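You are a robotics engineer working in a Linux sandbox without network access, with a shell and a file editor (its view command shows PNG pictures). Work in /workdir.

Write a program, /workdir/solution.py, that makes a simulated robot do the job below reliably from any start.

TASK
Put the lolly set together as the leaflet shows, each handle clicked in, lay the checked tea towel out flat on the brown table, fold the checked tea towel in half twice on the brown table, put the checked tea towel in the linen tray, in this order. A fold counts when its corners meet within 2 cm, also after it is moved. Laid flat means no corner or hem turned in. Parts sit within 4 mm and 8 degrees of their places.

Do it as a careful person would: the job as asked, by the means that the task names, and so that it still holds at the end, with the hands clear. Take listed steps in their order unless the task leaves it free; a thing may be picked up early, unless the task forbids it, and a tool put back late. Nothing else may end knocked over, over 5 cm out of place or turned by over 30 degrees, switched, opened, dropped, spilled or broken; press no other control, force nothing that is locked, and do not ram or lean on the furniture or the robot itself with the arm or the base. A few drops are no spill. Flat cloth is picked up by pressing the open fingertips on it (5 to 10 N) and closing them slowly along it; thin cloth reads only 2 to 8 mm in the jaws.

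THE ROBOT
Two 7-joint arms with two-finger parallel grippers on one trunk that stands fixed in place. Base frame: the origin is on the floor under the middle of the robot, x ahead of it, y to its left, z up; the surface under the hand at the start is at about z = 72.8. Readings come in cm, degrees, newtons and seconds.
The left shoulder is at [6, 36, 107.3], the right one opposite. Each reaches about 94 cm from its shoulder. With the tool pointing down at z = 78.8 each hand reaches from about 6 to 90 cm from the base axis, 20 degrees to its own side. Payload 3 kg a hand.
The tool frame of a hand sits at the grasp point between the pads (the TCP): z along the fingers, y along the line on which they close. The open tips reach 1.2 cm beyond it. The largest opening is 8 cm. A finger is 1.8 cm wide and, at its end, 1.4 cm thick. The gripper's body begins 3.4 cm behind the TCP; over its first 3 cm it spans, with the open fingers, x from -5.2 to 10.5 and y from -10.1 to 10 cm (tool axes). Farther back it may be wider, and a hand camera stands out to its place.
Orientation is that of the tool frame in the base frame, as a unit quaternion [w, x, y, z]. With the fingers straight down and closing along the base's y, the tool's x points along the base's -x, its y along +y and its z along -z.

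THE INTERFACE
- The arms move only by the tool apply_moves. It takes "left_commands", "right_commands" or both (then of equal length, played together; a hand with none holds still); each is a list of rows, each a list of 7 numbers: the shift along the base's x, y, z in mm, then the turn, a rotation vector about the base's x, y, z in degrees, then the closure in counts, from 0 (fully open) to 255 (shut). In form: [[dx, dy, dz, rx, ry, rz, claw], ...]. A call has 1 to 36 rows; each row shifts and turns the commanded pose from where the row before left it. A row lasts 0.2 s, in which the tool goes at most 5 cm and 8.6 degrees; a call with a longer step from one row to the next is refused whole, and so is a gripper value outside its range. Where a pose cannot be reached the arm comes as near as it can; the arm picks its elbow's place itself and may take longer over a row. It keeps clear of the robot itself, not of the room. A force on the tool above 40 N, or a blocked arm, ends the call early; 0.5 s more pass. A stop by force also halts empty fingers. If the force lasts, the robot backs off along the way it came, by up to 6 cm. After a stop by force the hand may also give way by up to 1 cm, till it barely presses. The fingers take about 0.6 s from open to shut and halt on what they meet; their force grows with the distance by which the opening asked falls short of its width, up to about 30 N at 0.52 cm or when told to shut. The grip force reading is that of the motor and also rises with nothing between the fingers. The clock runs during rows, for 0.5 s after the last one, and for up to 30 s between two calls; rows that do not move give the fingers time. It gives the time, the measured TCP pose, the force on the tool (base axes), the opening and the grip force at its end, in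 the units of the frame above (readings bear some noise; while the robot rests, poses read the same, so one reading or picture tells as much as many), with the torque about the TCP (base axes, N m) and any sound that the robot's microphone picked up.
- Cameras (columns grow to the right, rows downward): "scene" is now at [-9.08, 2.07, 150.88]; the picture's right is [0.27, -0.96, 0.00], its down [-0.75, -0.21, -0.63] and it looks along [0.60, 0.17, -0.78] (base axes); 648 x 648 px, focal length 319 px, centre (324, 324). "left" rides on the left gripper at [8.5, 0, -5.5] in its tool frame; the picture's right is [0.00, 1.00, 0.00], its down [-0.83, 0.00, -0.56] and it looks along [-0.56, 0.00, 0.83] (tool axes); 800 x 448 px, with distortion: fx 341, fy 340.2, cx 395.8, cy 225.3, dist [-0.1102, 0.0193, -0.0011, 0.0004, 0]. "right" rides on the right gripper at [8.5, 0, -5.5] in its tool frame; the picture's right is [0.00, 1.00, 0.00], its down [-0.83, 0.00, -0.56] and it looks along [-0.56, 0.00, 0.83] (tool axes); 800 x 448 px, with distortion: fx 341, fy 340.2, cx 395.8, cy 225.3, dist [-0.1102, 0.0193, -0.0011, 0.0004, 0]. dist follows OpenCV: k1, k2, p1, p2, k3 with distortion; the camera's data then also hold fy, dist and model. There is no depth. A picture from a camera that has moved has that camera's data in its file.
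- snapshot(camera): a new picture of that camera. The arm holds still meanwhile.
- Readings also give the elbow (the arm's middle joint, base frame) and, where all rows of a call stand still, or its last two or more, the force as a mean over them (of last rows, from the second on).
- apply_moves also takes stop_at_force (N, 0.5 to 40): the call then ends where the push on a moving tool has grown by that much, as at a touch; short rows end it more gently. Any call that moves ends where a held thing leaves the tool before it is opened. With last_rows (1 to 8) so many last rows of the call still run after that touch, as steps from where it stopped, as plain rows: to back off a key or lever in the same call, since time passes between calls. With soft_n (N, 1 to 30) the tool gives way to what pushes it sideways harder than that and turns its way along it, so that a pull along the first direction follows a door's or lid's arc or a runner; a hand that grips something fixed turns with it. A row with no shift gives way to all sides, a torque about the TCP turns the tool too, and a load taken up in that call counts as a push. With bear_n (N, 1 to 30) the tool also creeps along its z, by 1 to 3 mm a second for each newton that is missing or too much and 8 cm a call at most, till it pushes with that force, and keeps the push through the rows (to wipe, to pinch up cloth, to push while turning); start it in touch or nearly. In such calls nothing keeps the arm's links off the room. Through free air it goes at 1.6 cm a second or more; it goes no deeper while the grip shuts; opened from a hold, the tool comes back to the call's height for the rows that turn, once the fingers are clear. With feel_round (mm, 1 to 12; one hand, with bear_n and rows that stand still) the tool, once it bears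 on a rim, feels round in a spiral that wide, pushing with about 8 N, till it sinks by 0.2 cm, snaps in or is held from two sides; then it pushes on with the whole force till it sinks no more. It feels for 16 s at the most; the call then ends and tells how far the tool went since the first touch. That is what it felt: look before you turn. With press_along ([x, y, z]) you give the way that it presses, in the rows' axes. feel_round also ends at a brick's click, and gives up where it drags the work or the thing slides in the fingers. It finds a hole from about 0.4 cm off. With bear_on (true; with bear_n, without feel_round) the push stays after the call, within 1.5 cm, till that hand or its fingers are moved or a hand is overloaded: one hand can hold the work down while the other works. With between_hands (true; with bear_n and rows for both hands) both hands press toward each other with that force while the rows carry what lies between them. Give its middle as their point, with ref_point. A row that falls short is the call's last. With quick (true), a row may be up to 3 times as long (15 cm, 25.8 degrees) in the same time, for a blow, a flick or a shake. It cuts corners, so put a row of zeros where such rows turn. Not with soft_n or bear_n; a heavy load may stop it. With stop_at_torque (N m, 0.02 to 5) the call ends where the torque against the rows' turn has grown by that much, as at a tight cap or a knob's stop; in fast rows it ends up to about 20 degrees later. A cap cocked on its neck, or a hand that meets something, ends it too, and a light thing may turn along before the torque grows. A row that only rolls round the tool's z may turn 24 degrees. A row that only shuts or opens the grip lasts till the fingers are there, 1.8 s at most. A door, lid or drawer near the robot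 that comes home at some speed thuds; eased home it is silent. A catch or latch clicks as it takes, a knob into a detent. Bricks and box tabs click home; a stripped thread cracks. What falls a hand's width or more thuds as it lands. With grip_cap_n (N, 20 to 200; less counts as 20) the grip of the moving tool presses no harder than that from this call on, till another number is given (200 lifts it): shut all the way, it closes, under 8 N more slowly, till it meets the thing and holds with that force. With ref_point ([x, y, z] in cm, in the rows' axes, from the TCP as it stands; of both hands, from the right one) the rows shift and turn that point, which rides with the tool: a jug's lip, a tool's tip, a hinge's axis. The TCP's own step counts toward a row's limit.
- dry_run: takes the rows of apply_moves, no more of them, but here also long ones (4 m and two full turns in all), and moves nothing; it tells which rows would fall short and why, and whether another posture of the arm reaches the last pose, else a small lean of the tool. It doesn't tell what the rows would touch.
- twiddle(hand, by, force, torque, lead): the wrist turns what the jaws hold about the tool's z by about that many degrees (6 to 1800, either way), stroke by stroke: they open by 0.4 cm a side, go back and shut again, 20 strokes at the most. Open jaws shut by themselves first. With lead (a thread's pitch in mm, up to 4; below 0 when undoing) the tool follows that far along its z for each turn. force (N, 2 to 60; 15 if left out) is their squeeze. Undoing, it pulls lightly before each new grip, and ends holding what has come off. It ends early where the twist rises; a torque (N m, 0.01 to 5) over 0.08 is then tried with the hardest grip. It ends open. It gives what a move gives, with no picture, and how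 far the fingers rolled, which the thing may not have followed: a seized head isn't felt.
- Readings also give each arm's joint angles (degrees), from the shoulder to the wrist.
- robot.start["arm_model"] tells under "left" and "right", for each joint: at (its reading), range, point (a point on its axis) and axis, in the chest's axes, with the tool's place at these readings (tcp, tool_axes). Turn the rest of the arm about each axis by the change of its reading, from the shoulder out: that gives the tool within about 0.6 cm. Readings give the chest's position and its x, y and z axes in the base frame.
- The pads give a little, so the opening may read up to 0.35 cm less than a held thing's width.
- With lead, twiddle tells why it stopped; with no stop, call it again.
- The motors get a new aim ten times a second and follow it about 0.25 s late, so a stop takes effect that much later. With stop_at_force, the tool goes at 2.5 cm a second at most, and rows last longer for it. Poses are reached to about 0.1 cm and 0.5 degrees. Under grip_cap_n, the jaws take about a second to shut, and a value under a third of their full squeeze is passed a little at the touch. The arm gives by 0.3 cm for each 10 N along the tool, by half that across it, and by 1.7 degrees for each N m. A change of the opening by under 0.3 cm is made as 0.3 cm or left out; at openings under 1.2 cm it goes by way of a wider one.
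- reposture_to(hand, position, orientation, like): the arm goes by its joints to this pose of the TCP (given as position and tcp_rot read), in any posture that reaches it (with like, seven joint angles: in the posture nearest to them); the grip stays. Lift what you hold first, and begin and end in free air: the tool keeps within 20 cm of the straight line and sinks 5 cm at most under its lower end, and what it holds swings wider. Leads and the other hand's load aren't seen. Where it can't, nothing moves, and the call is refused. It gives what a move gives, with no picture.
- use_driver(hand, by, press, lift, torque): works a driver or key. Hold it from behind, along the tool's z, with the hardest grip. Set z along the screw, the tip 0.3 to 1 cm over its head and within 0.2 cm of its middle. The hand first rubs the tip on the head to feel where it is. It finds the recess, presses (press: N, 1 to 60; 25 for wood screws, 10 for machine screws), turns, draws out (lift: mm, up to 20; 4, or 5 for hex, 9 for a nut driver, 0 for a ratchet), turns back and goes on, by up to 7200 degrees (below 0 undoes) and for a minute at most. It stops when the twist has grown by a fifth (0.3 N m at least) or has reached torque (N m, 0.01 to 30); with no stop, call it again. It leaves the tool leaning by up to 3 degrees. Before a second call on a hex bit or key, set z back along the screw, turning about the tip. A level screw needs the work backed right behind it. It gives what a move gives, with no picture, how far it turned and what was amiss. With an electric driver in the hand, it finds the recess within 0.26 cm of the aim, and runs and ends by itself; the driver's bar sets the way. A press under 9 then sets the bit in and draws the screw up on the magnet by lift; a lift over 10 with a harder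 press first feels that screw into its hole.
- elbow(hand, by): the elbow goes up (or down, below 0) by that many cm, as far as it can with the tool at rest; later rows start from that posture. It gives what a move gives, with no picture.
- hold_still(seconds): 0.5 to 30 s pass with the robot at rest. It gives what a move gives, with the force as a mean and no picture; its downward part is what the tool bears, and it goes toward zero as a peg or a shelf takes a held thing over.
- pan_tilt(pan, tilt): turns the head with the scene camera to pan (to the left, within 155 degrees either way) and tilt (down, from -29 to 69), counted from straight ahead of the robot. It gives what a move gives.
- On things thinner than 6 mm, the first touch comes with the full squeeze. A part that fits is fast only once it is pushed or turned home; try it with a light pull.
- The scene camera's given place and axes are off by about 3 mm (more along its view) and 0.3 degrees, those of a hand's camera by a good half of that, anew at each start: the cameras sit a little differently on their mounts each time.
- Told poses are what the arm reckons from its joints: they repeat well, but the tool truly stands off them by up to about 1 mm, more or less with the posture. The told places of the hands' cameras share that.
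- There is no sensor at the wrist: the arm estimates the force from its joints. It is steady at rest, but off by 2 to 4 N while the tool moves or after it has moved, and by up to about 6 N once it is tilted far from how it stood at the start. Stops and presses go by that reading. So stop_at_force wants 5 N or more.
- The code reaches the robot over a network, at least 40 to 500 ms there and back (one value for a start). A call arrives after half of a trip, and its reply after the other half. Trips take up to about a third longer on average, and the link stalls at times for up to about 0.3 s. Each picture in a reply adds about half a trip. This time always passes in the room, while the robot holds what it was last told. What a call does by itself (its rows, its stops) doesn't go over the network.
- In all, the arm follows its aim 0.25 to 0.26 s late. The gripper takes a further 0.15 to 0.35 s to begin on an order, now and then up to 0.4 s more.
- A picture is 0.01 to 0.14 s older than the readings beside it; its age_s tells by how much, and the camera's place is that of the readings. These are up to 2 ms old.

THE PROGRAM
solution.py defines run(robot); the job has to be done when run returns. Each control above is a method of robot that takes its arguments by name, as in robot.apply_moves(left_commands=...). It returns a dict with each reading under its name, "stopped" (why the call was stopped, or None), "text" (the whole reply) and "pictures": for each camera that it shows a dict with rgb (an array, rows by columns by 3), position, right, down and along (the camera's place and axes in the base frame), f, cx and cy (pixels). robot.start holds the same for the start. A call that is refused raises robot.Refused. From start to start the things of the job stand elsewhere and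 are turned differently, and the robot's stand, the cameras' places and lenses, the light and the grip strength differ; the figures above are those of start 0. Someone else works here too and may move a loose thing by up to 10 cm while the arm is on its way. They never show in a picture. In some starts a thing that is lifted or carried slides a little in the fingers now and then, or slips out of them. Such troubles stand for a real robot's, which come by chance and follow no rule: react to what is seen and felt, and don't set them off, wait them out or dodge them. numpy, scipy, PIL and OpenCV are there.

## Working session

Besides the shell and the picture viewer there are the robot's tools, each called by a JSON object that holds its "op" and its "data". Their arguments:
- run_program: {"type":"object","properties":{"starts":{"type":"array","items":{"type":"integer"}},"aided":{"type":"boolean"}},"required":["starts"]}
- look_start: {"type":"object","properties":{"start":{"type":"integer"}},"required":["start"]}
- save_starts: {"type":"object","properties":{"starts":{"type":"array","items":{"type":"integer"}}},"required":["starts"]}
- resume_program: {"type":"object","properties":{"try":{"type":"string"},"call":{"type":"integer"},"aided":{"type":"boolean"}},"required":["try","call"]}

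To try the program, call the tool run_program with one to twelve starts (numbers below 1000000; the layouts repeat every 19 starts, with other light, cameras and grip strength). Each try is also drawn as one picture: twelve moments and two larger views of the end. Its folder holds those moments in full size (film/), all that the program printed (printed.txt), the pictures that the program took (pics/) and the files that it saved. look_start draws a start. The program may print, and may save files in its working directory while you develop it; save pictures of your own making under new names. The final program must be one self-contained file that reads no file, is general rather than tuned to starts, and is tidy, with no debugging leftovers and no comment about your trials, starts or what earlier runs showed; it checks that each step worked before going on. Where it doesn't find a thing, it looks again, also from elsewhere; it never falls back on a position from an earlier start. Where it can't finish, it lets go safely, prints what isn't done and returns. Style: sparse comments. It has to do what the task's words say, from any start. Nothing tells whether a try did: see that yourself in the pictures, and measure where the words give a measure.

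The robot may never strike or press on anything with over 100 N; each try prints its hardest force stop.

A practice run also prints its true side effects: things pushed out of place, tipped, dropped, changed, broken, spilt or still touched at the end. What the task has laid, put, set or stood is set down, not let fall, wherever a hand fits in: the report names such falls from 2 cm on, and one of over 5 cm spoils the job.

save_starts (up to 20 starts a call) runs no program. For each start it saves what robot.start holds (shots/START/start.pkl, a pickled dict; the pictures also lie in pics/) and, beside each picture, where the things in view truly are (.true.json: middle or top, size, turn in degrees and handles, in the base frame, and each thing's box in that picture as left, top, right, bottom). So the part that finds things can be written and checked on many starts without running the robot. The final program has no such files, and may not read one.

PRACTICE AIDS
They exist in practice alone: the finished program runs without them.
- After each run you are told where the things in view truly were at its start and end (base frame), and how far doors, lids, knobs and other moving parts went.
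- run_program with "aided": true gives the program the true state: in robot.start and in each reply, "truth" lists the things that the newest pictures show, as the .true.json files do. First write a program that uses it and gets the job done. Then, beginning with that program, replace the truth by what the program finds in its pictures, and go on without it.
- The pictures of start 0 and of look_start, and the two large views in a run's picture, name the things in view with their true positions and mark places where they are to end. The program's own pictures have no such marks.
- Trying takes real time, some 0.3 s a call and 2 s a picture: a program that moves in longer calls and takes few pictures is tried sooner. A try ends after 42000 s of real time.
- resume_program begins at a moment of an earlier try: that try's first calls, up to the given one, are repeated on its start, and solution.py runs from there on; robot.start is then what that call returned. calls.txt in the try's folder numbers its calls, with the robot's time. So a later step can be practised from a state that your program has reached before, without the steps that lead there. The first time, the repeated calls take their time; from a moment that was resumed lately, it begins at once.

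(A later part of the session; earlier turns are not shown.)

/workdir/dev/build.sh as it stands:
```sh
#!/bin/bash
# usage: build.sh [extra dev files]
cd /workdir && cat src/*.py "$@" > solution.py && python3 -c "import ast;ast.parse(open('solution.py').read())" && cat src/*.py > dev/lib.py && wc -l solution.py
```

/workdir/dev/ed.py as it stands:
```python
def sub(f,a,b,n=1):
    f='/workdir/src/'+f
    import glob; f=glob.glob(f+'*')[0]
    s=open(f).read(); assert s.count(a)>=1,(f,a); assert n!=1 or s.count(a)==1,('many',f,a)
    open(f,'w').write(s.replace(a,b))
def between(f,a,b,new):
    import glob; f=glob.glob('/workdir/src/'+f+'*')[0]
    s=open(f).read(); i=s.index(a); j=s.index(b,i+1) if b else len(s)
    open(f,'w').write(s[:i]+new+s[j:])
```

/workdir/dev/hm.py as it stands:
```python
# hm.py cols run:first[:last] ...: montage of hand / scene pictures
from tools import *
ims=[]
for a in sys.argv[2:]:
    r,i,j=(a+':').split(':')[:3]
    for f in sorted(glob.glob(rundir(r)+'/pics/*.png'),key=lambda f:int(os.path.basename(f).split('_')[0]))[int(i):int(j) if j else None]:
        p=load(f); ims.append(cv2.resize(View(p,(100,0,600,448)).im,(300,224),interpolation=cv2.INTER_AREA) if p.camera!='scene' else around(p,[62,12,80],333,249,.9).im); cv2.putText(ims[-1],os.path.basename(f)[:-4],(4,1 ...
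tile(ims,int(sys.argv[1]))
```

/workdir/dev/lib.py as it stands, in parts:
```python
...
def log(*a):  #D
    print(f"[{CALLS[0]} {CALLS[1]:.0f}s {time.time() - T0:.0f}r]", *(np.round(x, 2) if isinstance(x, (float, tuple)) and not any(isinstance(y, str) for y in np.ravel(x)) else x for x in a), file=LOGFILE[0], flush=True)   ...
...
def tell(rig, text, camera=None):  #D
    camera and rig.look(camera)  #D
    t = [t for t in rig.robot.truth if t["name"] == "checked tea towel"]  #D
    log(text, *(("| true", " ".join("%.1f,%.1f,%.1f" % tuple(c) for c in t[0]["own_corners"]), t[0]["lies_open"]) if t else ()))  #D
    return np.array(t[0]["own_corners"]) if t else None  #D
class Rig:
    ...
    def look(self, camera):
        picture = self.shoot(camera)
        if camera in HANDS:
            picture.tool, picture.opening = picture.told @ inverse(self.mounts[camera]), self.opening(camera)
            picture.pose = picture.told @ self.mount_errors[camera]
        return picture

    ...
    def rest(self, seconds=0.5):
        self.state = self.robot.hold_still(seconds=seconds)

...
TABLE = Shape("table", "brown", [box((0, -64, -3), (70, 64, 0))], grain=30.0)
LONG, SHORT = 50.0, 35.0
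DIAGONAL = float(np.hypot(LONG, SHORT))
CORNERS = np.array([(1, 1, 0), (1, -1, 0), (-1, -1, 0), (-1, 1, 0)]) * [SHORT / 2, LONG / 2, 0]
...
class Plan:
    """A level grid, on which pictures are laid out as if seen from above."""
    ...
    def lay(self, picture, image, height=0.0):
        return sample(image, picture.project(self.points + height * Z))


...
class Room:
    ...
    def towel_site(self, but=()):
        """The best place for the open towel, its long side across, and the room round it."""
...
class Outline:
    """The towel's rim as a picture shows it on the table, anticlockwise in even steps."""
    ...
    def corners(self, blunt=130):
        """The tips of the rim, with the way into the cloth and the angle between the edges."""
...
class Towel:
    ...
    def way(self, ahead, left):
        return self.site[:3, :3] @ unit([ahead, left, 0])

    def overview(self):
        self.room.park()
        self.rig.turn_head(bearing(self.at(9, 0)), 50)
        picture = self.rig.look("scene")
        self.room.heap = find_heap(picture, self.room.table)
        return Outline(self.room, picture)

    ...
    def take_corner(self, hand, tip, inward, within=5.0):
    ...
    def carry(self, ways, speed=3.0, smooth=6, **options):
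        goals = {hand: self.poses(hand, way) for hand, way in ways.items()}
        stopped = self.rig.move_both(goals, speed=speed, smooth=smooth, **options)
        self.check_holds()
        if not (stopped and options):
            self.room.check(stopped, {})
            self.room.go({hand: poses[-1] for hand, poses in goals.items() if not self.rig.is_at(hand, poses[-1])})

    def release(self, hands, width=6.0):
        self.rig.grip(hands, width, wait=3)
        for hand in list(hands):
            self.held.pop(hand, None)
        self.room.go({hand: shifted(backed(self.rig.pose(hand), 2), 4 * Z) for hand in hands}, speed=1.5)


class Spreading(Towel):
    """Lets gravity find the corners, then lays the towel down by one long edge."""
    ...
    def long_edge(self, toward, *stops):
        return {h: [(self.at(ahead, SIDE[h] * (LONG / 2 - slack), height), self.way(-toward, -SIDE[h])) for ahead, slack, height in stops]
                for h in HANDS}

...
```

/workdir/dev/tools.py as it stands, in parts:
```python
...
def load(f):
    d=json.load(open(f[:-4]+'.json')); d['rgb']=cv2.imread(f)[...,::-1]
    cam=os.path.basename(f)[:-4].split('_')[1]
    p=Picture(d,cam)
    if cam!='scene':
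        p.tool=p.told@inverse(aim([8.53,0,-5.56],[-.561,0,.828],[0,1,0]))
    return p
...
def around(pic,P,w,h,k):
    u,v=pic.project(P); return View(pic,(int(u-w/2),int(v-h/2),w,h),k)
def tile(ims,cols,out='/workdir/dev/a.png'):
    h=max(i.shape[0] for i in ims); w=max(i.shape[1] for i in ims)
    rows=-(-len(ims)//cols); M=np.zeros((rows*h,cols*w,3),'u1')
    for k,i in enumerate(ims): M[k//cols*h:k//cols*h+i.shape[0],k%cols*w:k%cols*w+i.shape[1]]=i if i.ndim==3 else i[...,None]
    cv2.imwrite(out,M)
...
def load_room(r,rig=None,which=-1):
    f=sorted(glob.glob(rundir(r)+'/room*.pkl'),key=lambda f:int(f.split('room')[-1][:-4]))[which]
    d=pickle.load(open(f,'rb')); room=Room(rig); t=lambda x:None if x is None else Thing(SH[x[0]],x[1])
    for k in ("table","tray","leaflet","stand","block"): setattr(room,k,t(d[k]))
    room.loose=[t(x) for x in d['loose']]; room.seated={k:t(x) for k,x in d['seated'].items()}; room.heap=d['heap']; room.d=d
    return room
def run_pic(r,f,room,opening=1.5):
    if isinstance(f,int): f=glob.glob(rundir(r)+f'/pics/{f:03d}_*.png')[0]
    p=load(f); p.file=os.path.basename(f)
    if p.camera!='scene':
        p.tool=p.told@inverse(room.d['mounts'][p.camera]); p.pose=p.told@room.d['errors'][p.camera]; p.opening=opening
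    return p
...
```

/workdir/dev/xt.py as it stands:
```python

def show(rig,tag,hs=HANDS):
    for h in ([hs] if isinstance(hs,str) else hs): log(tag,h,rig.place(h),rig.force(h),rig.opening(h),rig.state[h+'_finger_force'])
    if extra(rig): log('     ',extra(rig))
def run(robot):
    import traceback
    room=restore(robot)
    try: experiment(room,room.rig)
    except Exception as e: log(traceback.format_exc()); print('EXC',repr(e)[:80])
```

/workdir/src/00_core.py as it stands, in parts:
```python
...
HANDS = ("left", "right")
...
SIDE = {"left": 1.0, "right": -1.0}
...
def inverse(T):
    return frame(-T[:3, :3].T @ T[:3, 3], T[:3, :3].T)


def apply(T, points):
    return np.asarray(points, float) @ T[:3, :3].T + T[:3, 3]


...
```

{"op": "resume_program", "data": {"try": "runs/030_start13", "call": 295, "aided": true}}

```text
start 13: the program ran to its end; ended at 793 s after 69 calls; force stops 0; side effects: none; picture: runs/033_start13/film.png
truly, at the start (base frame, cm): lolly stand middle [63.2, -24.7, 75.1], turned -84.0 degrees; filling funnel middle [46.2, -9.8, 75.7], turned -95.0 degrees; lolly mould middle [55.9, -9.8, 76.6], turned -90.0 degrees; lolly mould middle [51.9, -18.6, 76.6], turned -96.0 degrees; lolly mould middle [50.9, -37.4, 76.6], turned -78.0 degrees; lolly handle middle [54.1, 0.1, 74.6], turned 65.0 degrees; lolly handle middle [62.6, -42.0, 74.6], turned 114.0 degrees; lolly handle middle [68.7, -7.9, 74.6], turned 146.0 degrees; checked tea towel middle [65.1, 17.1, 75.1], its own corners [[56.9, 12.7, 73.1], [64.3, 4.2, 74.3], [75.3, 28.1, 73.1], [60.7, 28.8, 73.2]], 25% lying open; brown table top [74.2, 15.3, 73.0], turned -84.0 degrees; tray top [60.6, 60.0, 73.6], turned -95.0 degrees; drying block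 middle [75.0, -23.3, 74.5], turned -84.0 degrees; lolly set leaflet middle [95.6, -16.6, 86.2], turned -72.0 degrees
truly, at the end (base frame, cm): lolly stand middle [62.9, -34.7, 75.1], turned -84.0 degrees; filling funnel middle [66.6, -34.2, 77.3], turned -95.0 degrees; lolly mould middle [62.0, -40.4, 77.4], turned -84.0 degrees; lolly mould middle [60.6, -29.2, 77.4], turned -84.0 degrees; lolly mould middle [61.3, -34.8, 77.4], turned -84.0 degrees; lolly handle middle [60.6, -29.2, 80.3], turned 96.0 degrees; lolly handle middle [62.0, -40.4, 80.3], turned 96.0 degrees; lolly handle middle [61.3, -34.8, 80.3], turned 96.0 degrees; checked tea towel middle [59.1, 11.4, 73.2], its own corners [[74.7, 37.1, 73.2], [40.9, 35.7, 73.3], [44.3, -15.9, 73.1], [79.4, -11.6, 73.2]], 95% lying open; brown table top [74.2, 15.3, 73.0], turned -84.0 degrees; tray top [60.6, 60.0, 73.6], turned -95.0 degrees
```

{"op": "resume_program", "data": {"try": "runs/030_start5", "call": 391, "aided": true}}

```text
start 5: the program ran to its end; ended at 1407 s after 189 calls; force stops 0; side effects: none; picture: runs/034_start5/film.png
truly, at the start (base frame, cm): lolly stand middle [60.4, -19.5, 74.7], turned 81.0 degrees; filling funnel middle [35.9, -26.0, 75.3], turned -92.0 degrees; lolly mould middle [47.7, -21.2, 76.2], turned -92.0 degrees; lolly mould middle [43.5, -29.9, 76.2], turned -131.0 degrees; lolly mould middle [38.1, -48.9, 76.2], turned -92.0 degrees; lolly handle middle [42.8, -33.3, 74.2], turned -168.0 degrees; lolly handle middle [67.0, -39.0, 74.2], turned 25.0 degrees; lolly handle middle [59.2, -55.9, 74.2], turned 117.0 degrees; checked tea towel middle [52.1, 3.1, 74.8], its own corners [[42.5, 1.3, 72.7], [48.6, -10.2, 73.3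], [64.3, 8.8, 72.7], [51.7, 16.6, 72.9]], 25% lying open; brown table top [66.9, -2.7, 72.6], turned -101.0 degrees; tray top [69.3, 44.1, 73.2], turned -117.0 degrees; drying block middle [56.3, -39.9, 74.1], turned -101.0 degrees; linen tray middle [69.3, 44.1, 74.4], turned -117.0 degrees; lolly set leaflet middle [83.8, -39.8, 85.9], turned -99.0 degrees
truly, at the end (base frame, cm): lolly stand middle [38.3, -43.2, 74.7], turned 80.0 degrees; filling funnel middle [34.6, -42.6, 76.9], turned 172.0 degrees; lolly mould middle [39.0, -48.9, 77.0], turned -100.0 degrees; lolly mould middle [39.9, -43.5, 77.0], turned -100.0 degrees; lolly mould middle [40.9, -37.9, 77.0], turned 80.0 degrees; lolly handle middle [39.9, -43.5, 80.0], turned 80.0 degrees; lolly handle middle [40.9, -37.9, 80.0], turned 80.0 degrees; lolly handle middle [39.0, -48.9, 80.0], turned 80.0 degrees; checked tea towel middle [54.2, 0.4, 72.9], its own corners [[43.0, 29.5, 72.7], [74.0, 20.3, 72.7], [65.5, -27.4, 74.2], [34.9, -21.4, 72.7]], 90% lying open; brown table top [66.9, -2.7, 72.6], turned -101.0 degrees; tray top [69.3, 44.1, 73.2], turned -117.0 degrees
```

```bash
cd /workdir; cut -c1-250 runs/033_start13/log.txt; grep -E "SHEET|stretch|flaps|hang|Fail" runs/034_start5/log.txt | cut -c1-220; cd dev; python3 hm.py 5 033_start13:3:40 034_start5:-15
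```

```text
[3 610s 3r] site [59.95 10.83 73.14] 2.14
[5 612s 4r] SHEET 0.28 33.2 20.6 corners [3.5  5.74 6.57 4.75] hems [2.9  4.8  5.24 3.01] at [ 7.2   7.73 -0.  ] 44 | true 57.0,12.7,73.1 64.1,4.4,74.1 75.3,28.1,73.1 60.7,28.8,73.2 0.26
[7 617s 8r] corner [64.32  4.61 73.14] 95 angle 104 expected [65.34  5.55 73.14] | true 57.0,12.7,73.1 64.1,4.4,74.1 75.3,28.1,73.1 60.7,28.8,73.2 0.26
[13 637s 57r] pinch left [63.78  6.17 73.14] 8.0 touch 0.35 lean 0 0.36
[15 644s 78r] hang 48.4 [ 61.62 -10.55 139.4 ] | true 58.2,-9.7,119.6 62.2,-9.6,139.7 61.2,-6.3,93.0 56.5,-17.7,87.0 0.11
[21 656s 110r] corner [ 56.01 -10.08  73.14] 87 angle 96 expected [55.93 -9.29 73.14] | true 50.4,28.2,78.2 57.7,31.7,99.1 50.2,12.9,73.1 56.0,-10.2,73.1 0.26
[27 678s 156r] pinch right [55.99 -8.47 73.14] 6.6 touch -0.02 lean 0 0.18
[34 696s 198r] hang 60.0 [ 58.8   16.2  139.42] | true 60.2,9.4,91.0 56.5,24.7,78.4 57.6,21.3,105.6 59.4,16.3,138.5 0.12
[38 708s 223r] corner [53.29 15.21 73.14] -45 angle 96 expected [54.06 15.84 73.14] | true 62.8,-10.3,73.1 53.2,15.4,73.1 68.3,-21.9,75.7 63.8,-25.4,109.5 0.28
[44 723s 250r] pinch left [54.42 14.07 73.14] 6.8 touch -0.13 lean 0 0.16
[46 732s 270r] stretch 56.05 [ 0.1 -1.   1. ] [ 0.  -0.4  1.5] None
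[48 739s 287r] flaps -30 [ 30.65 -10.23]97 [31.96  5.89]122 [30.74 12.25]109 | true 70.3,20.1,73.4 42.5,29.9,78.2 73.0,-2.9,73.1 47.6,-20.0,78.3 0.5
[52 745s 300r] corner [70.29 19.91 73.14] -132 angle 95 expected [70.26 20.2  73.14] | true 70.2,20.1,73.4 41.3,31.6,73.1 73.0,-2.9,73.1 47.6,-20.0,78.3 0.51
[54 749s 306r]   elbow left [-2.18 -9.28  2.08] [-1.16 -4.43  0.5 ] [0.04 0.17]
[59 763s 338r] pinch left [69.21 18.73 73.14] 6.4 touch -0.12 lean 0 0.26
[63 776s 375r] sheet [-0.1  0.1  0.8] [-1.3  1.   1.3] | true 34.4,33.0,101.1 35.7,33.5,71.1 41.9,-12.6,66.5 38.4,-15.2,100.3 0.19
[69 792s 401r] SHEET 0.99 51.5 36.4 corners [1.95 1.52 1.04 2.43] hems [1.76 1.48 1.68 2.04] at [-0.84  1.15  0.  ] 1 | true 74.7,37.1,73.2 40.9,35.7,73.3 44.3,-15.9,73.1 79.4,-11.6,73.2 0.95
[5 840s 671r] SHEET 0.27 30.9 21.1 corners [1.87 4.26 5.63 2.85] hems [3.12 3.85 5.21 2.25] at [-1.82  2.69 -0.  ] 38 | true 42.5,1.3,72.7 48.5,-10.2,73.3 64.3,8.8,72.7 51.7,16.6,72.9 0.25
[15 873s 759r] hang 52.1 [ 50.66 -13.36 138.8 ] | true 50.8,-14.7,138.1 48.6,-12.6,110.6 47.1,-21.8,87.6 47.8,-15.3,99.0 0.07
[32 912s 879r] hang 60.0 [ 56.13  13.34 138.71] | true 51.0,15.7,82.3 58.5,24.7,94.0 56.7,13.1,137.0 62.6,20.6,111.5 0.08
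[45 948s 978r] stretch 56.02 [ 0.7 -2.2 -1.8] [-0.1  0.5  2. ] None
[47 955s 1004r] flaps 33 [29.37  8.02]128 | true 41.8,29.1,80.3 62.0,8.7,72.7 31.2,-21.6,78.8 57.7,-12.5,73.2 0.55
[49 965s 1033r] stretch 56.03 [ 0.6 -1.9 -1.2] [-0.1 -0.1 -0.6] None
[51 972s 1058r] flaps 30 [29.59  8.32]128 | true 41.8,29.2,80.2 62.3,8.8,72.7 31.1,-21.6,78.8 58.4,-12.8,73.2 0.56
[57 988s 1112r] hang 60.0 [ 50.72 -13.4  138.84] | true 50.7,-12.2,139.3 53.2,-14.5,108.6 50.8,-8.3,80.3 44.5,-10.6,91.9 0.09
[69 1028s 1239r] stretch 56.11 [ 1.4 -2.5  0.3] [-0.4  0.3  1.2] None
[71 1036s 1266r] flaps -43 [  1.81 -14.93]130 | true 41.8,29.2,80.2 52.9,3.6,72.7 31.7,-21.7,80.4 58.8,-12.2,73.1 0.43
[73 1045s 1294r] stretch 56.08 [ 0.9 -2.4 -0.6] [-0.6 -0.6 -0.1] None
[75 1052s 1318r] flaps -39  | true 41.7,29.2,80.2 53.6,3.9,72.7 31.6,-21.8,80.3 59.1,-12.6,73.1 0.43
[81 1069s 1367r] hang 57.9 [ 56.06  13.36 138.69] | true 54.7,21.1,79.3 53.7,20.1,93.7 56.0,12.0,138.2 63.1,12.3,107.4 0.07
[93 1103s 1479r] stretch 55.95 [ 1.  -2.3 -0.5] [1.2 0.6 1.4] None
[95 1110s 1509r] flaps 38  | true 41.3,28.8,78.4 59.1,10.8,72.7 31.7,-21.7,80.3 59.2,-10.4,73.1 0.54
[97 1120s 1544r] stretch 55.98 [ 2.  -1.1 -1. ] [ 0.  -0.2  0.1] None
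[99 1126s 1570r] flaps 41 [27.58  9.68]126 | true 41.2,28.8,78.4 60.3,10.4,72.7 31.7,-21.7,80.3 59.3,-10.6,73.0 0.54
[105 1143s 1632r] hang 54.7 [ 50.79 -13.37 138.76] | true 51.2,-13.2,137.7 55.0,-16.1,110.4 56.5,-11.5,82.4 45.5,-21.5,94.7 0.08
[118 1185s 1775r] stretch 56.07 [ 1.1 -2.  -0.5] [0.6 0.2 0. ] None
[120 1192s 1805r] flaps -41  | true 41.2,28.7,78.3 51.2,4.0,72.7 31.6,-22.1,80.4 56.7,-10.6,73.1 0.41
[122 1201s 1839r] stretch 56.03 [ 2.  -1.6 -0.1] [-0.5 -0.8  0. ] None
[124 1208s 1867r] flaps 43  | true 41.2,28.8,78.4 51.4,4.2,72.7 31.5,-22.1,80.3 56.8,-10.9,73.1 0.4
[130 1225s 1918r] hang 57.2 [ 56.14  13.44 138.71] | true 56.6,16.3,79.8 56.9,15.1,93.9 56.0,11.7,137.8 51.7,23.9,109.8 0.09
[142 1261s 2010r] stretch 55.98 [ 1.3 -1.7  0.4] [0.7 1.  0.8] None
[144 1268s 2026r] flaps -26 [21.39 -6.73]100 [26.96  9.29]123 | true 41.1,28.7,78.3 59.7,10.1,72.7 31.5,-22.2,80.4 52.7,-6.0,73.1 0.39
[146 1277s 2051r] stretch 55.97 [ 1.3 -1.5 -0.5] [0.7 0.1 0.7] None
[148 1284s 2074r] flaps -29 [22.11 -7.27]100 [28.52  9.39]124 | true 41.2,28.7,78.3 61.3,10.0,72.7 31.5,-22.1,80.3 53.2,-6.8,73.1 0.41
[154 1301s 2132r] hang 58.5 [ 50.74 -13.35 138.71] | true 51.1,-13.4,137.6 52.7,-7.7,110.2 49.1,-13.8,81.7 53.7,-17.5,94.7 0.08
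[166 1341s 2263r] stretch 55.96 [ 1.8 -0.8 -0.1] [ 0.1 -0.2  0.3] None
[168 1348s 2290r] flaps -16 [ 20.44 -11.61]95 [27.75 11.4 ]101 | true 41.2,28.7,78.4 62.5,10.7,72.7 31.8,-22.0,80.7 50.7,-10.8,73.1 0.41
[189 1407s 2438r] SHEET 0.94 51.5 35.9 corners [2.74 0.29 3.2  1.92] hems [2.37 2.67 2.6  2.83] at [-0.39  0.19 -0.  ] 0 | true 43.0,29.5,72.7 74.0,20.3,72.7 65.5,-27.4,74.2 34.9,-21.4,72.7 0.9
```

View /workdir/dev/a.png

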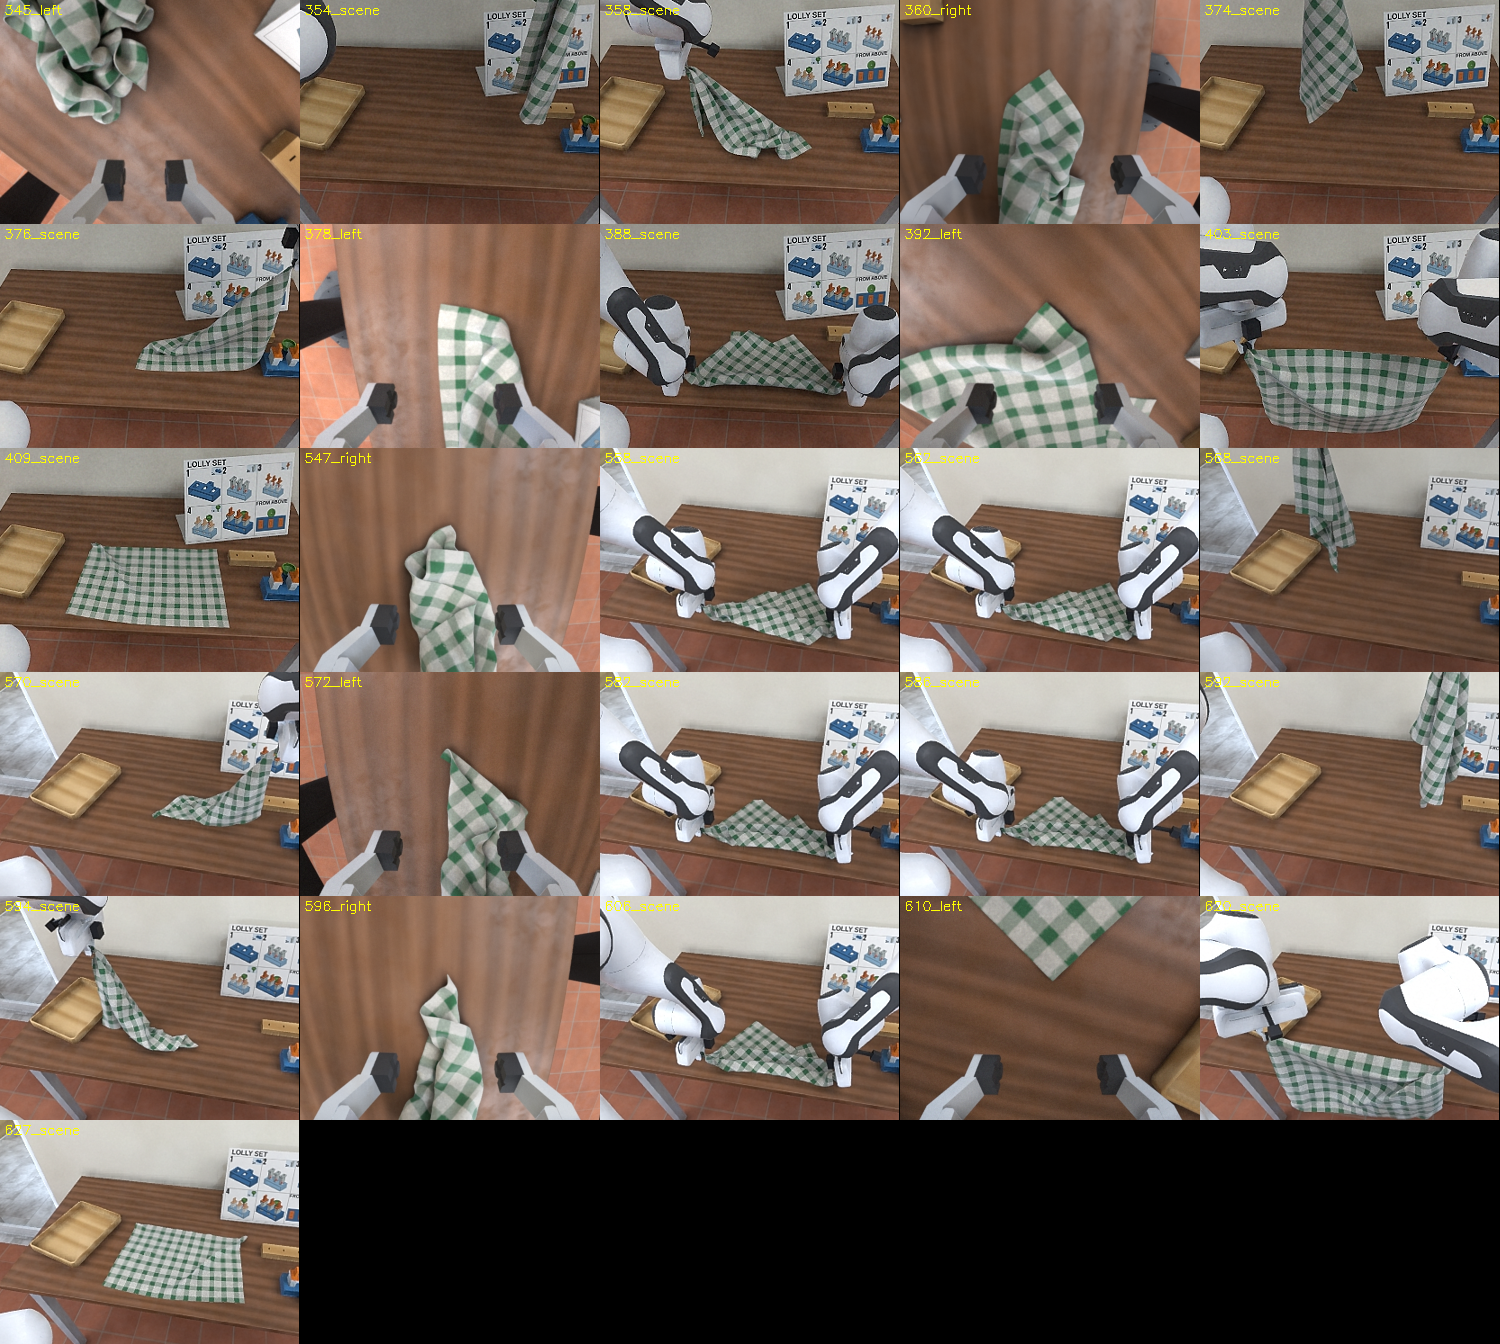

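```bash
cd /workdir; ls runs/033_start13/film; cd dev; cat > v.py <<'E'
from tools import *
ims=[]
for r,n,P in (('033_start13',409,[[74.7,37.1,73.2],[79.4,-11.6,73.2]]),('034_start5',627,[[74,20,73],[65.5,-27.4,73]])):
    room=load_room(r); p=run_pic(r,n,room)
    ims.append(around(p,np.mean(P,0)-[16,0,0],200,120,3).im)
    ims.append(np.hstack([around(p,q,50,60,6).im for q in P]))
tile(ims,2)
E
python3 v.py
```

```text
00_606s.png
01_608s.png
02_612s.png
03_645s.png
04_645s.png
05_652s.png
06_696s.png
07_704s.png
08_739s.png
09_776s.png
10_792s.png
11_793s.png
```

View /workdir/dev/a.png

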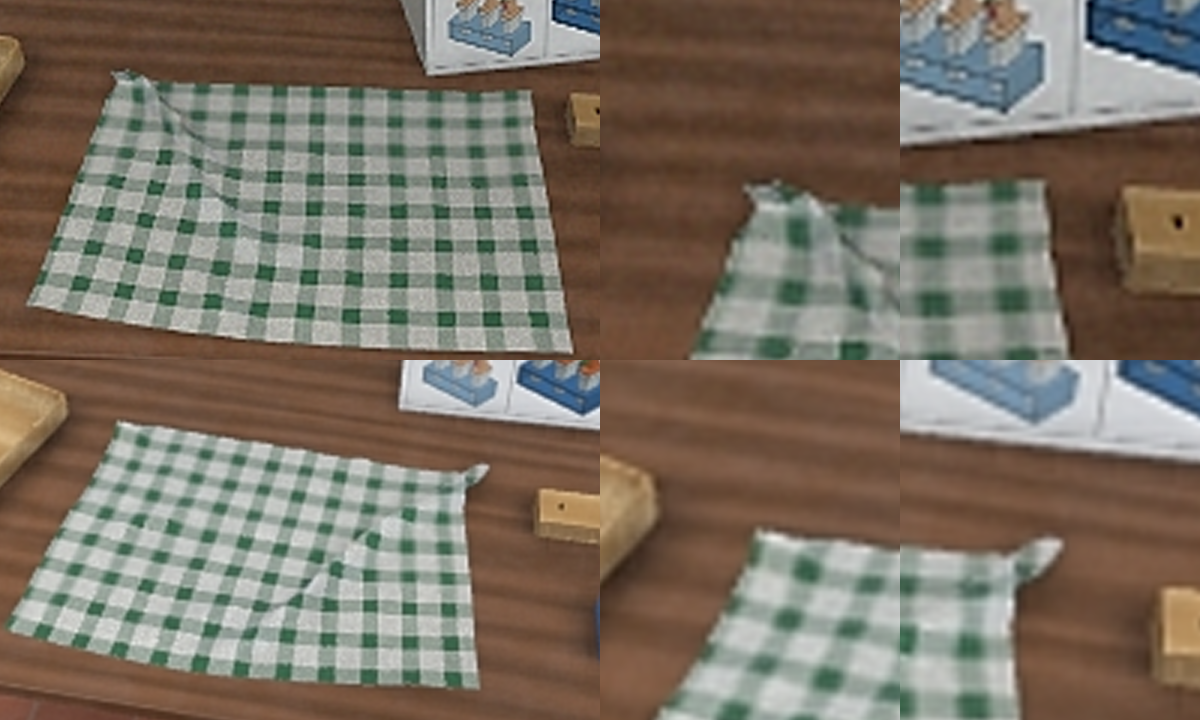

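```bash
cd /workdir; for s in 3 5 13; do python3 - <<E
import json,glob
for f in glob.glob('shots/$s/pics/*scene.true.json'):
    d=json.load(open(f)); d=d if isinstance(d,list) else d.get('things',d)
    print([t for t in d if 'towel' in t['name']])
E
done; grep -ho "true.* 0\.[89][0-9]*$" runs/0[12]*/log.txt runs/0[12]*/printed.txt | head -20; cd dev; cat > v.py <<'E'
from tools import *
ims=[]
for r,n in (('033_start13',409),('034_start5',627)):
    room=load_room(r); p=run_pic(r,n,room)
    pl=Plan(room.table.pose,(-2,44),(-34,32),.1); im=np.ascontiguousarray(pl.lay(p,p.rgb).transpose(1,0,2)[::-1,::-1,::-1]); im[::50,::50]=(0,0,255); im[1::50,::50]=(0,0,255); im[::50,1::50]=(0,0,255); ims.append(im)
tile(ims,2)
E
python3 v.py
```

```text
[{'name': 'checked tea towel', 'centre': [54.2, 15.1, 74.5], 'corners': [[69.7, 23.0, 72.4], [51.6, 27.2, 75.5], [44.3, 13.4, 75.7], [55.3, 3.4, 75.7]], 'top_z': 78.9, 'own_corners': [[47.0, 10.7, 73.2], [54.8, 3.4, 72.3], [64.9, 24.6, 72.3], [46.8, 21.0, 74.9]], 'lies_open': 0.21, 'box': [276, 275, 341, 327]}]
[{'name': 'checked tea towel', 'centre': [52.1, 3.1, 74.8], 'corners': [[69.1, 7.6, 73.3], [56.6, 18.6, 72.8], [39.4, -0.3, 74.5], [48.6, -10.2, 73.3]], 'top_z': 80.0, 'own_corners': [[42.5, 1.3, 72.7], [48.6, -10.2, 73.3], [64.3, 8.8, 72.7], [51.7, 16.6, 72.9]], 'lies_open': 0.25, 'box': [271, 305, 353, 373]}]
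[{'name': 'checked tea towel', 'centre': [65.1, 17.1, 75.1], 'corners': [[80.4, 27.3, 73.4], [68.1, 32.5, 76.5], [53.9, 8.3, 73.7], [64.3, 4.2, 74.3]], 'top_z': 80.5, 'own_corners': [[56.9, 12.7, 73.1], [64.3, 4.2, 74.3], [75.3, 28.1, 73.1], [60.7, 28.8, 73.2]], 'lies_open': 0.25, 'box': [270, 276, 353, 340]}]
```

View /workdir/dev/a.png

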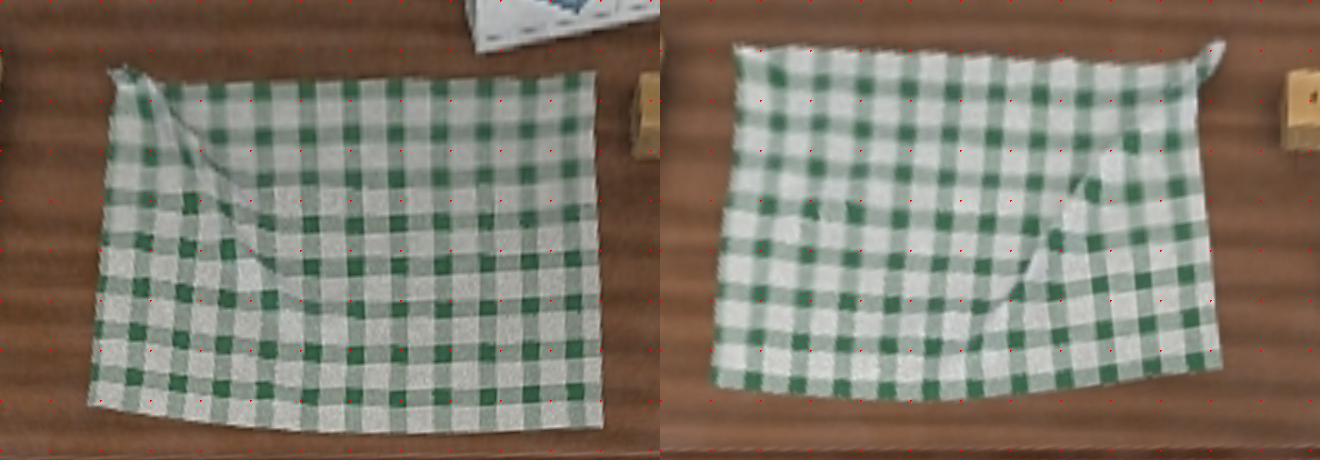

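```bash
cd /workdir/dev; cat > e.py <<'E'
from ed import *
sub('12','LONG, SHORT = 50.0, 35.0','LONG, SHORT = 52.0, 35.0')
E
python3 e.py; cat > x9.py <<'E'
def sheet(S,tag):
    o=S.overview(); pose,l,w,d=o.sheet()
    tell(S.rig,f"SHEET {tag} {o.area/1820:.2f} {l:.1f} {w:.1f} corners {d[:,0]} hems {d[:,4:-4].max(1)} at {apply(inverse(S.site),pose[:3,3])}"); return o,pose
def near(S,pose):
    C=apply(pose,CORNERS)
    for h,k in zip(HANDS,(3,2)): S.take_corner(h,C[k],S.way(1,-SIDE[h]))
def experiment(room,rig):
    S=Spreading(room); log('site',S.site[:3,3],room.towel_site()[1],S.edge)
    o,pose=sheet(S,'first'); near(S,pose)
    E=lambda *s:S.long_edge(-1,*s)
    S.carry(E((-12,2.2,10),(17,2.2,SHORT+3)))
    for slack in (1.6,1.3,1.0,.8):
        S.carry(E((17,slack,SHORT+3)),stop_at_force=9); rig.rest(.5); show(rig,f'slack {slack}')
    tell(rig,'hang','scene')
    S.carry(E((21,1.1,SHORT+1),(14,1.1,SHORT-5),(-11,1.1,6),(1.2-SHORT/2,1.1,.6)),speed=1.6,smooth=4)
    S.release(HANDS)
    o,pose=sheet(S,'relaid'); near(S,pose)
    S.carry(E((-14,1.3,8),(-14,1.3,14),(S.edge-2,1.3,14)),speed=1.6,smooth=3)
    tell(rig,'dragged','scene')
    for h in HANDS:
        o=Outline(room,rig.look(h)); log(h,[(c.tip,round(c.angle)) for c in o.corners()])
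E
./build.sh /tmp/ctx.py dev/xt.py dev/x9.py; tail -3 ../runs/033_start13/calls.txt
```

```text
2166 solution.py
362 791.2 s apply_moves
363 792.3 s pan_tilt
364 792.5 s snapshot
```

{"op": "resume_program", "data": {"try": "runs/033_start13", "call": 364, "aided": true}}

```text
start 13: the program ran to its end; ended at 923 s after 60 calls; force stops 3, the hardest at 50 N; side effects: du towel is still touched; picture: runs/035_start13/film.png
truly, at the start (base frame, cm): lolly stand middle [63.2, -24.7, 75.1], turned -84.0 degrees; filling funnel middle [46.2, -9.8, 75.7], turned -95.0 degrees; lolly mould middle [55.9, -9.8, 76.6], turned -90.0 degrees; lolly mould middle [51.9, -18.6, 76.6], turned -96.0 degrees; lolly mould middle [50.9, -37.4, 76.6], turned -78.0 degrees; lolly handle middle [54.1, 0.1, 74.6], turned 65.0 degrees; lolly handle middle [62.6, -42.0, 74.6], turned 114.0 degrees; lolly handle middle [68.7, -7.9, 74.6], turned 146.0 degrees; checked tea towel middle [65.1, 17.1, 75.1], its own corners [[56.9, 12.7, 73.1], [64.3, 4.2, 74.3], [75.3, 28.1, 73.1], [60.7, 28.8, 73.2]], 25% lying open; brown table top [74.2, 15.3, 73.0], turned -84.0 degrees; tray top [60.6, 60.0, 73.6], turned -95.0 degrees; drying block middle [75.0, -23.3, 74.5], turned -84.0 degrees; lolly set leaflet middle [95.6, -16.6, 86.2], turned -72.0 degrees
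truly, at the end (base frame, cm): lolly stand middle [62.9, -34.7, 75.1], turned -84.0 degrees; lolly mould middle [60.6, -29.2, 77.4], turned -84.0 degrees; lolly mould middle [61.3, -34.8, 77.4], turned -84.0 degrees; lolly handle middle [60.6, -29.2, 80.3], turned 96.0 degrees; checked tea towel middle [49.2, 11.8, 78.3], its own corners [[61.0, 39.3, 73.1], [36.5, 33.5, 87.8], [40.6, -15.5, 87.5], [67.6, -11.7, 73.3]], 73% lying open; brown table top [74.2, 15.3, 73.0], turned -84.0 degrees; tray top [60.6, 60.0, 73.6], turned -95.0 degrees; drying block middle [74.9, -23.9, 74.5], turned -84.0 degrees; linen tray middle [60.6, 60.0, 74.7], turned -95.0 degrees
```

```bash
cd /workdir; cut -c1-250 runs/035_start13/log.txt; cd dev; python3 hm.py 5 035_start13:2:40
```

```text
[3 794s 474r] site [59.84 11.82 73.14] 2.14 -19.5
[5 796s 475r] SHEET first 0.95 51.4 36.3 corners [1.86 1.31 1.08 2.4 ] hems [1.58 1.37 1.78 2.06] at [-0.94  0.28  0.  ] | true 74.7,37.1,73.2 40.9,35.7,73.3 44.3,-15.9,73.1 79.4,-11.6,73.2 0.95
[7 799s 478r] corner [40.84 35.56 73.14] -44 angle 93 expected [39.07 36.28 73.14] | true 74.7,37.1,73.2 40.9,35.7,73.3 44.3,-15.9,73.1 79.4,-11.6,73.2 0.95
[13 815s 501r] pinch left [41.99 34.45 73.14] 6.8 touch -0.12 lean 12 0.18
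[15 819s 511r] corner [ 43.48 -14.61  73.14] 49 angle 97 expected [ 43.83 -15.5   73.14] | true 75.1,37.6,73.3 42.2,34.3,73.7 43.4,-14.8,73.1 79.0,-11.9,73.2 0.94
[20 831s 537r]    SPIKE stopped in row 8 (right hand): the force on the tool passed its limit at 40 N (t 17
[22 838s 553r] pinch right [ 44.46 -13.33  73.14] 6.6 touch -0.03 lean 0 0.21
[25 846s 575r] slack 1.6 left [ 74.16  37.71 112.34] [ 0.6 -2.1  1.1] 0.18 25.9
[25 846s 575r] slack 1.6 right [ 79.02 -10.81 112.71] [-2.1  2.   0.1] 0.21 2.3
[25 846s 575r]       stops so far: 1, the hardest at 40 N
[27 850s 582r] slack 1.3 left [ 74.16  38.19 112.39] [ 1.4 -2.9  0.6] 0.18 25.9
[27 850s 582r] slack 1.3 right [ 79.1  -10.98 112.71] [-2.7  2.9 -0.2] 0.21 3.1
[27 850s 582r]       stops so far: 1, the hardest at 40 N
[29 853s 589r] slack 1.0 left [ 74.15  38.45 112.27] [ 0.4 -3.7  1.7] 0.18 25.9
[29 853s 589r] slack 1.0 right [ 79.09 -11.29 112.71] [-2.6  3.6 -0.2] 0.21 3.2
[29 853s 589r]       stops so far: 1, the hardest at 40 N
[31 856s 596r] slack 0.8 left [ 74.09  38.56 112.3 ] [ 1.  -2.6  0.4] 0.18 26.0
[31 856s 596r] slack 0.8 right [ 79.11 -11.53 112.66] [-2.9  4.6  0. ] 0.21 3.0
[31 856s 596r]       stops so far: 1, the hardest at 40 N
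[32 856s 596r] hang | true 74.6,39.5,79.2 74.3,38.4,111.0 79.1,-11.8,111.8 79.2,-11.1,78.9 0.11
[39 875s 629r] SHEET relaid 0.99 51.4 36.1 corners [0.82 0.58 0.3  1.98] hems [0.76 0.33 0.64 0.98] at [0.37 1.64 0.  ] | true 75.0,40.3,73.1 40.7,35.7,73.1 44.6,-14.4,73.1 80.0,-11.1,73.4 0.99
[41 878s 632r] corner [40.65 35.32 73.14] -38 angle 102 expected [40.15 37.7  73.14] | true 75.0,40.3,73.1 40.7,35.7,73.1 44.6,-14.4,73.1 80.0,-11.1,73.4 0.99
[47 897s 666r] pinch left [42.1  34.58 73.14] 7.8 touch -0.13 lean 12 0.36
[49 901s 675r] corner [ 44.48 -13.97  73.14] 49 angle 93 expected [ 45.1  -14.06  73.14] | true 74.8,40.4,73.1 42.8,34.2,73.8 44.3,-14.2,73.1 79.9,-11.1,73.3 0.98
[54 916s 710r]    SPIKE stopped in row 15 (right hand): the force on the tool passed its limit at 50 N ( 16
[56 918s 716r] pinch right [ 45.53 -12.76  73.14] 6.4 touch -0.04 lean 0 0.21
[58 922s 729r] dragged | true 61.0,39.3,73.1 36.5,33.5,87.8 40.6,-15.5,87.5 67.6,-11.7,73.3 0.73
[59 922s 730r] left []
[60 922s 732r] right [(array([ 67.18, -11.7 ,  73.14]), 95), (array([ 55.43, -13.05,  73.14]), 119)]
```

View /workdir/dev/a.png

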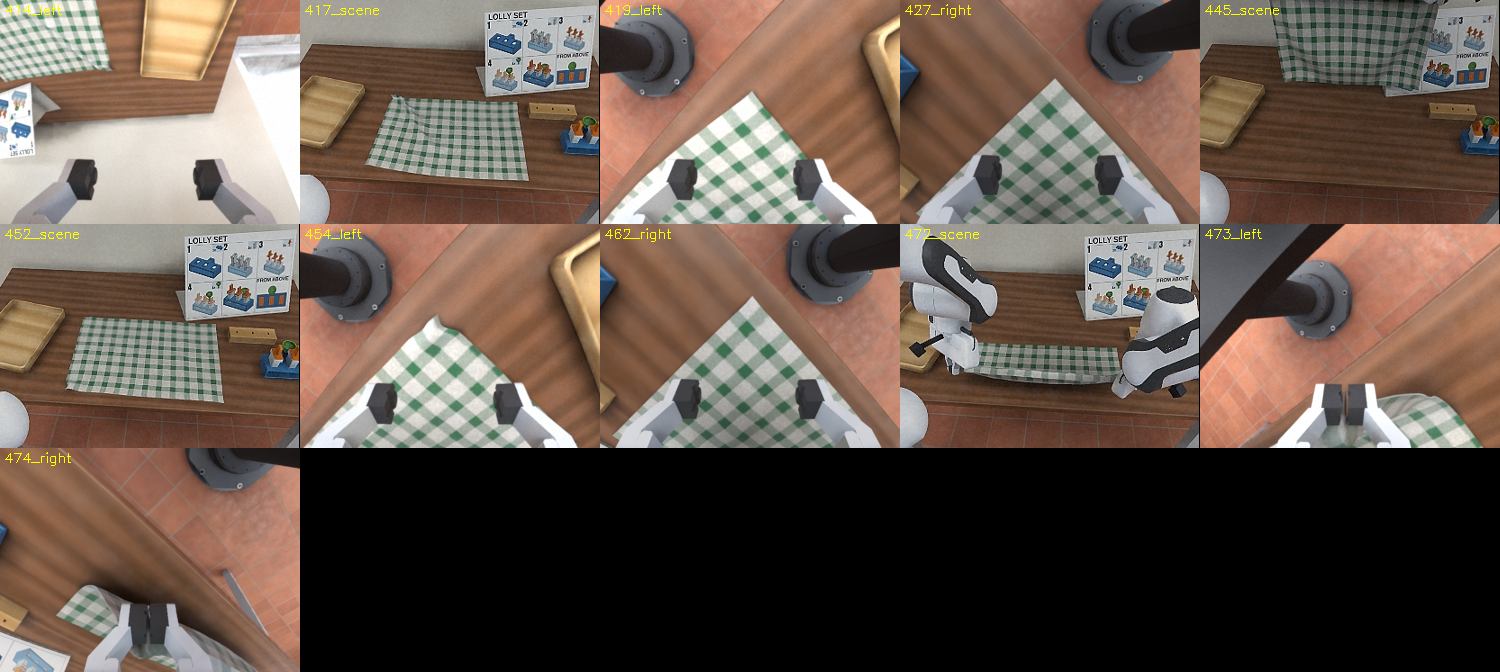

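```bash
cd /workdir; grep -h -i -E "spike|passed its limit" runs/0{1,2,3}*/log.txt runs/0{0,1,2}*/printed.txt 2>/dev/null | cut -c1-420 | head -20; grep -l -i -E "spike|passed its limit" runs/*/log.txt runs/*/printed.txt; cat dev/x5.py dev/x6.py | head -90
```

```text
[13 202s 154r] 2 1 3 0 zt 1.47 drift [ 0.04 -0.02  1.45] 2.04 0.0 corner in hand [-6.08 -1.77 -6.89] after [-0.56  0.23  0.  ] [0. 0. 0.] 0.96 stopped in row 5 (left hand): the force on the tool passed its limit at 51 N (the readings are from after the stop); the commanded pose is now the measured one
[24 217s 187r] 2 -0.3 3.5 0 zt 1.43 drift [ 1.63 -0.02  1.43] 0.22 0.18 corner in hand [-0.07 -1.29 -1.39] after [1.04 0.99 0.  ] [-0.14 -0.17  0.  ] 0.96 stopped in row 12 (left hand): the force on the tool passed its limit at 58 N (the readings are from after the stop); the commanded pose is now the measured one
[46 249s 251r] 1.2 1 3 25 zt 1.7 drift [ 0.1  -0.03  1.71] 1.96 0.0 corner in hand [-6.6  -2.31 -6.86] after [-1.   -1.32 -0.1 ] [0. 0. 0.] 0.97 stopped in row 5 (left hand): the force on the tool passed its limit at 50 N (the readings are from after the stop); the commanded pose is now the measured one
[56 263s 289r] 1.2 -0.3 3.5 25 zt 1.69 drift [ 1.43 -0.11  1.67] 0.18 0.18 corner in hand [-0.05 -0.11 -1.3 ] after [0.02 0.51 0.  ] [-1.2  -1.97 -0.5 ] 0.99 stopped in row 12 (left hand): the force on the tool passed its limit at 49 N (the readings are from after the stop); the commanded pose is now the measured one
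[67 277s 313r] 2 0.5 4 25 zt 1.68 drift [ 0.34 -0.16  1.76] 2.15 0.0 corner in hand [-6.47 -2.87 -6.8 ] after [-2.17 -1.22 -0.4 ] [-0.14 -0.18 -0.1 ] 1.0 stopped in row 6 (left hand): the force on the tool passed its limit at 64 N (the readings are from after the stop); the commanded pose is now the measured one
[79 294s 336r] 1.2 0.5 2.5 0 zt 1.46 drift [ 0.61 -0.02  1.43] 0.78 0.0 corner in hand [-5.39 -1.54 -7.27] after [-0.06 -0.29  0.  ] [-0.22 -0.06  0.  ] 1.0 stopped in row 8 (left hand): the force on the tool passed its limit at 62 N (the readings are from after the stop); the commanded pose is now the measured one
[90 310s 362r] 1.2 -0.3 2.0 25 zt 1.67 drift [ 0.52 -0.07  1.69] 0.15 0.0 corner in hand [-4.46 -1.06 -7.41] after [-0.17  0.14 -0.2 ] [-0.02 -0.1   0.  ] 1.0 stopped in row 9 (left hand): the force on the tool passed its limit at 56 N (the readings are from after the stop); the commanded pose is now the measured one
stopped (left hand): the force on the tool passed its limit at 58 N (the readings are from after the stop); the commanded pose is now the measured one
[65 130s 286r]    SPIKE stopped in row 12 (left hand): the force on the tool passed its limit at 40 N (t 15
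[283 467s 372r] TROUBLE a move was stopped: stopped in row 5 (right hand): the force on the tool passed its limit at 67 N (the readings are from after the stop); the commanded pose is now the measured one
[20 831s 537r]    SPIKE stopped in row 8 (right hand): the force on the tool passed its limit at 40 N (t 17
[54 916s 710r]    SPIKE stopped in row 15 (right hand): the force on the tool passed its limit at 50 N ( 16
runs/021_start5/log.txt
runs/023_start5/log.txt
runs/024_start0/log.txt
runs/027_start2/log.txt
runs/035_start13/log.txt
def run(robot):
    import traceback
    robot = Spy(robot)
    room = Room(Rig(robot)); rig=room.rig
    try:
        room.go({h: shifted(room.rig.pose(h), [-4, 0, 10]) for h in HANDS})
        room.park()
        room.calibrate_cameras()
        room.find_furniture()
        Assembly(room).survey()
        S=Spreading(room); log('site',S.site[:3,3],room.towel_site()[1])
        S.unfold(S.overview())
        o=S.overview(); tell(rig,f'laid {o.area/1750:.2f} {rectangle(o.points)[2:]}')
    except Exception: log(traceback.format_exc()); print('EXC')
def run(robot):
    import traceback
    robot = Spy(robot)
    room = Room(Rig(robot)); rig=room.rig; rng=np.random.default_rng(int(robot.start['left_position'][0]*100))
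    room.go({h: shifted(room.rig.pose(h), [-4, 0, 10]) for h in HANDS})
    room.park(); room.calibrate_cameras(); room.find_furniture()
    A=Assembly(room); A.survey()
    for k in range(27):
        try:
            shape=[MOULD,HANDLE,FUNNEL][k%3]; h=[6,9,13][k//9]
            plans=[p for part in room.loose if part.shape is shape for hand in HANDS for p in A.pick_plans(hand,part,SHIFTS[shape])]
            if not plans: log('NOPLAN',shape.name); continue
            plan=min(plans,key=lambda p:p[0]+(p[1]=='left')-2*hasattr(p[2],'dropped')); hand=plan[1]
            A.pick(*plan[1:])
            spots, rim, free = room.free_spots((46, 76), (-50, 18))
            spot = spots[np.argmax(np.minimum(free, 12) + 0.7 * np.minimum(rim, 22)-np.maximum(norm((spots-rig.arms[hand].shoulder)[:,:2])-68,0))]
            tool=down(spot,bearing(spot-rig.arms[hand].shoulder),rng.uniform(0,40))@frame(R=rot(Z,rng.uniform(60,130)*rng.choice([-1,1])))
            part=Thing(shape,tool@inverse(room.carried[hand][1])); tool=shifted(tool,spot+h*Z-part.middle)
            while room.hand_room(hand_parts(tool,OPEN),room.obstacles())<0.5: tool=shifted(tool,Z); h+=1
            room.travel({hand:tool}); A.let_go(hand)
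            room.park(['left']); pics=room.look_at('right',spot,45,(35,-25))
            new=find(shape,pics,room.table,room.things())
            log('DROP',shape.name,h,*((round(norm((new.middle-spot)[:2]),1),round(angle_between(new.pose[:3,2],Z)),new.score) if new else ('lost',spot,[t['centre'] for t in robot.truth if shape.name in t['name']])))
            if new: new.dropped=1; room.loose.append(new)
        except Failure as e:
            log('TROUBLE',e)
            try: A.recover(); A.survey()
            except Failure as e: log('TROUBLE2',e)
```

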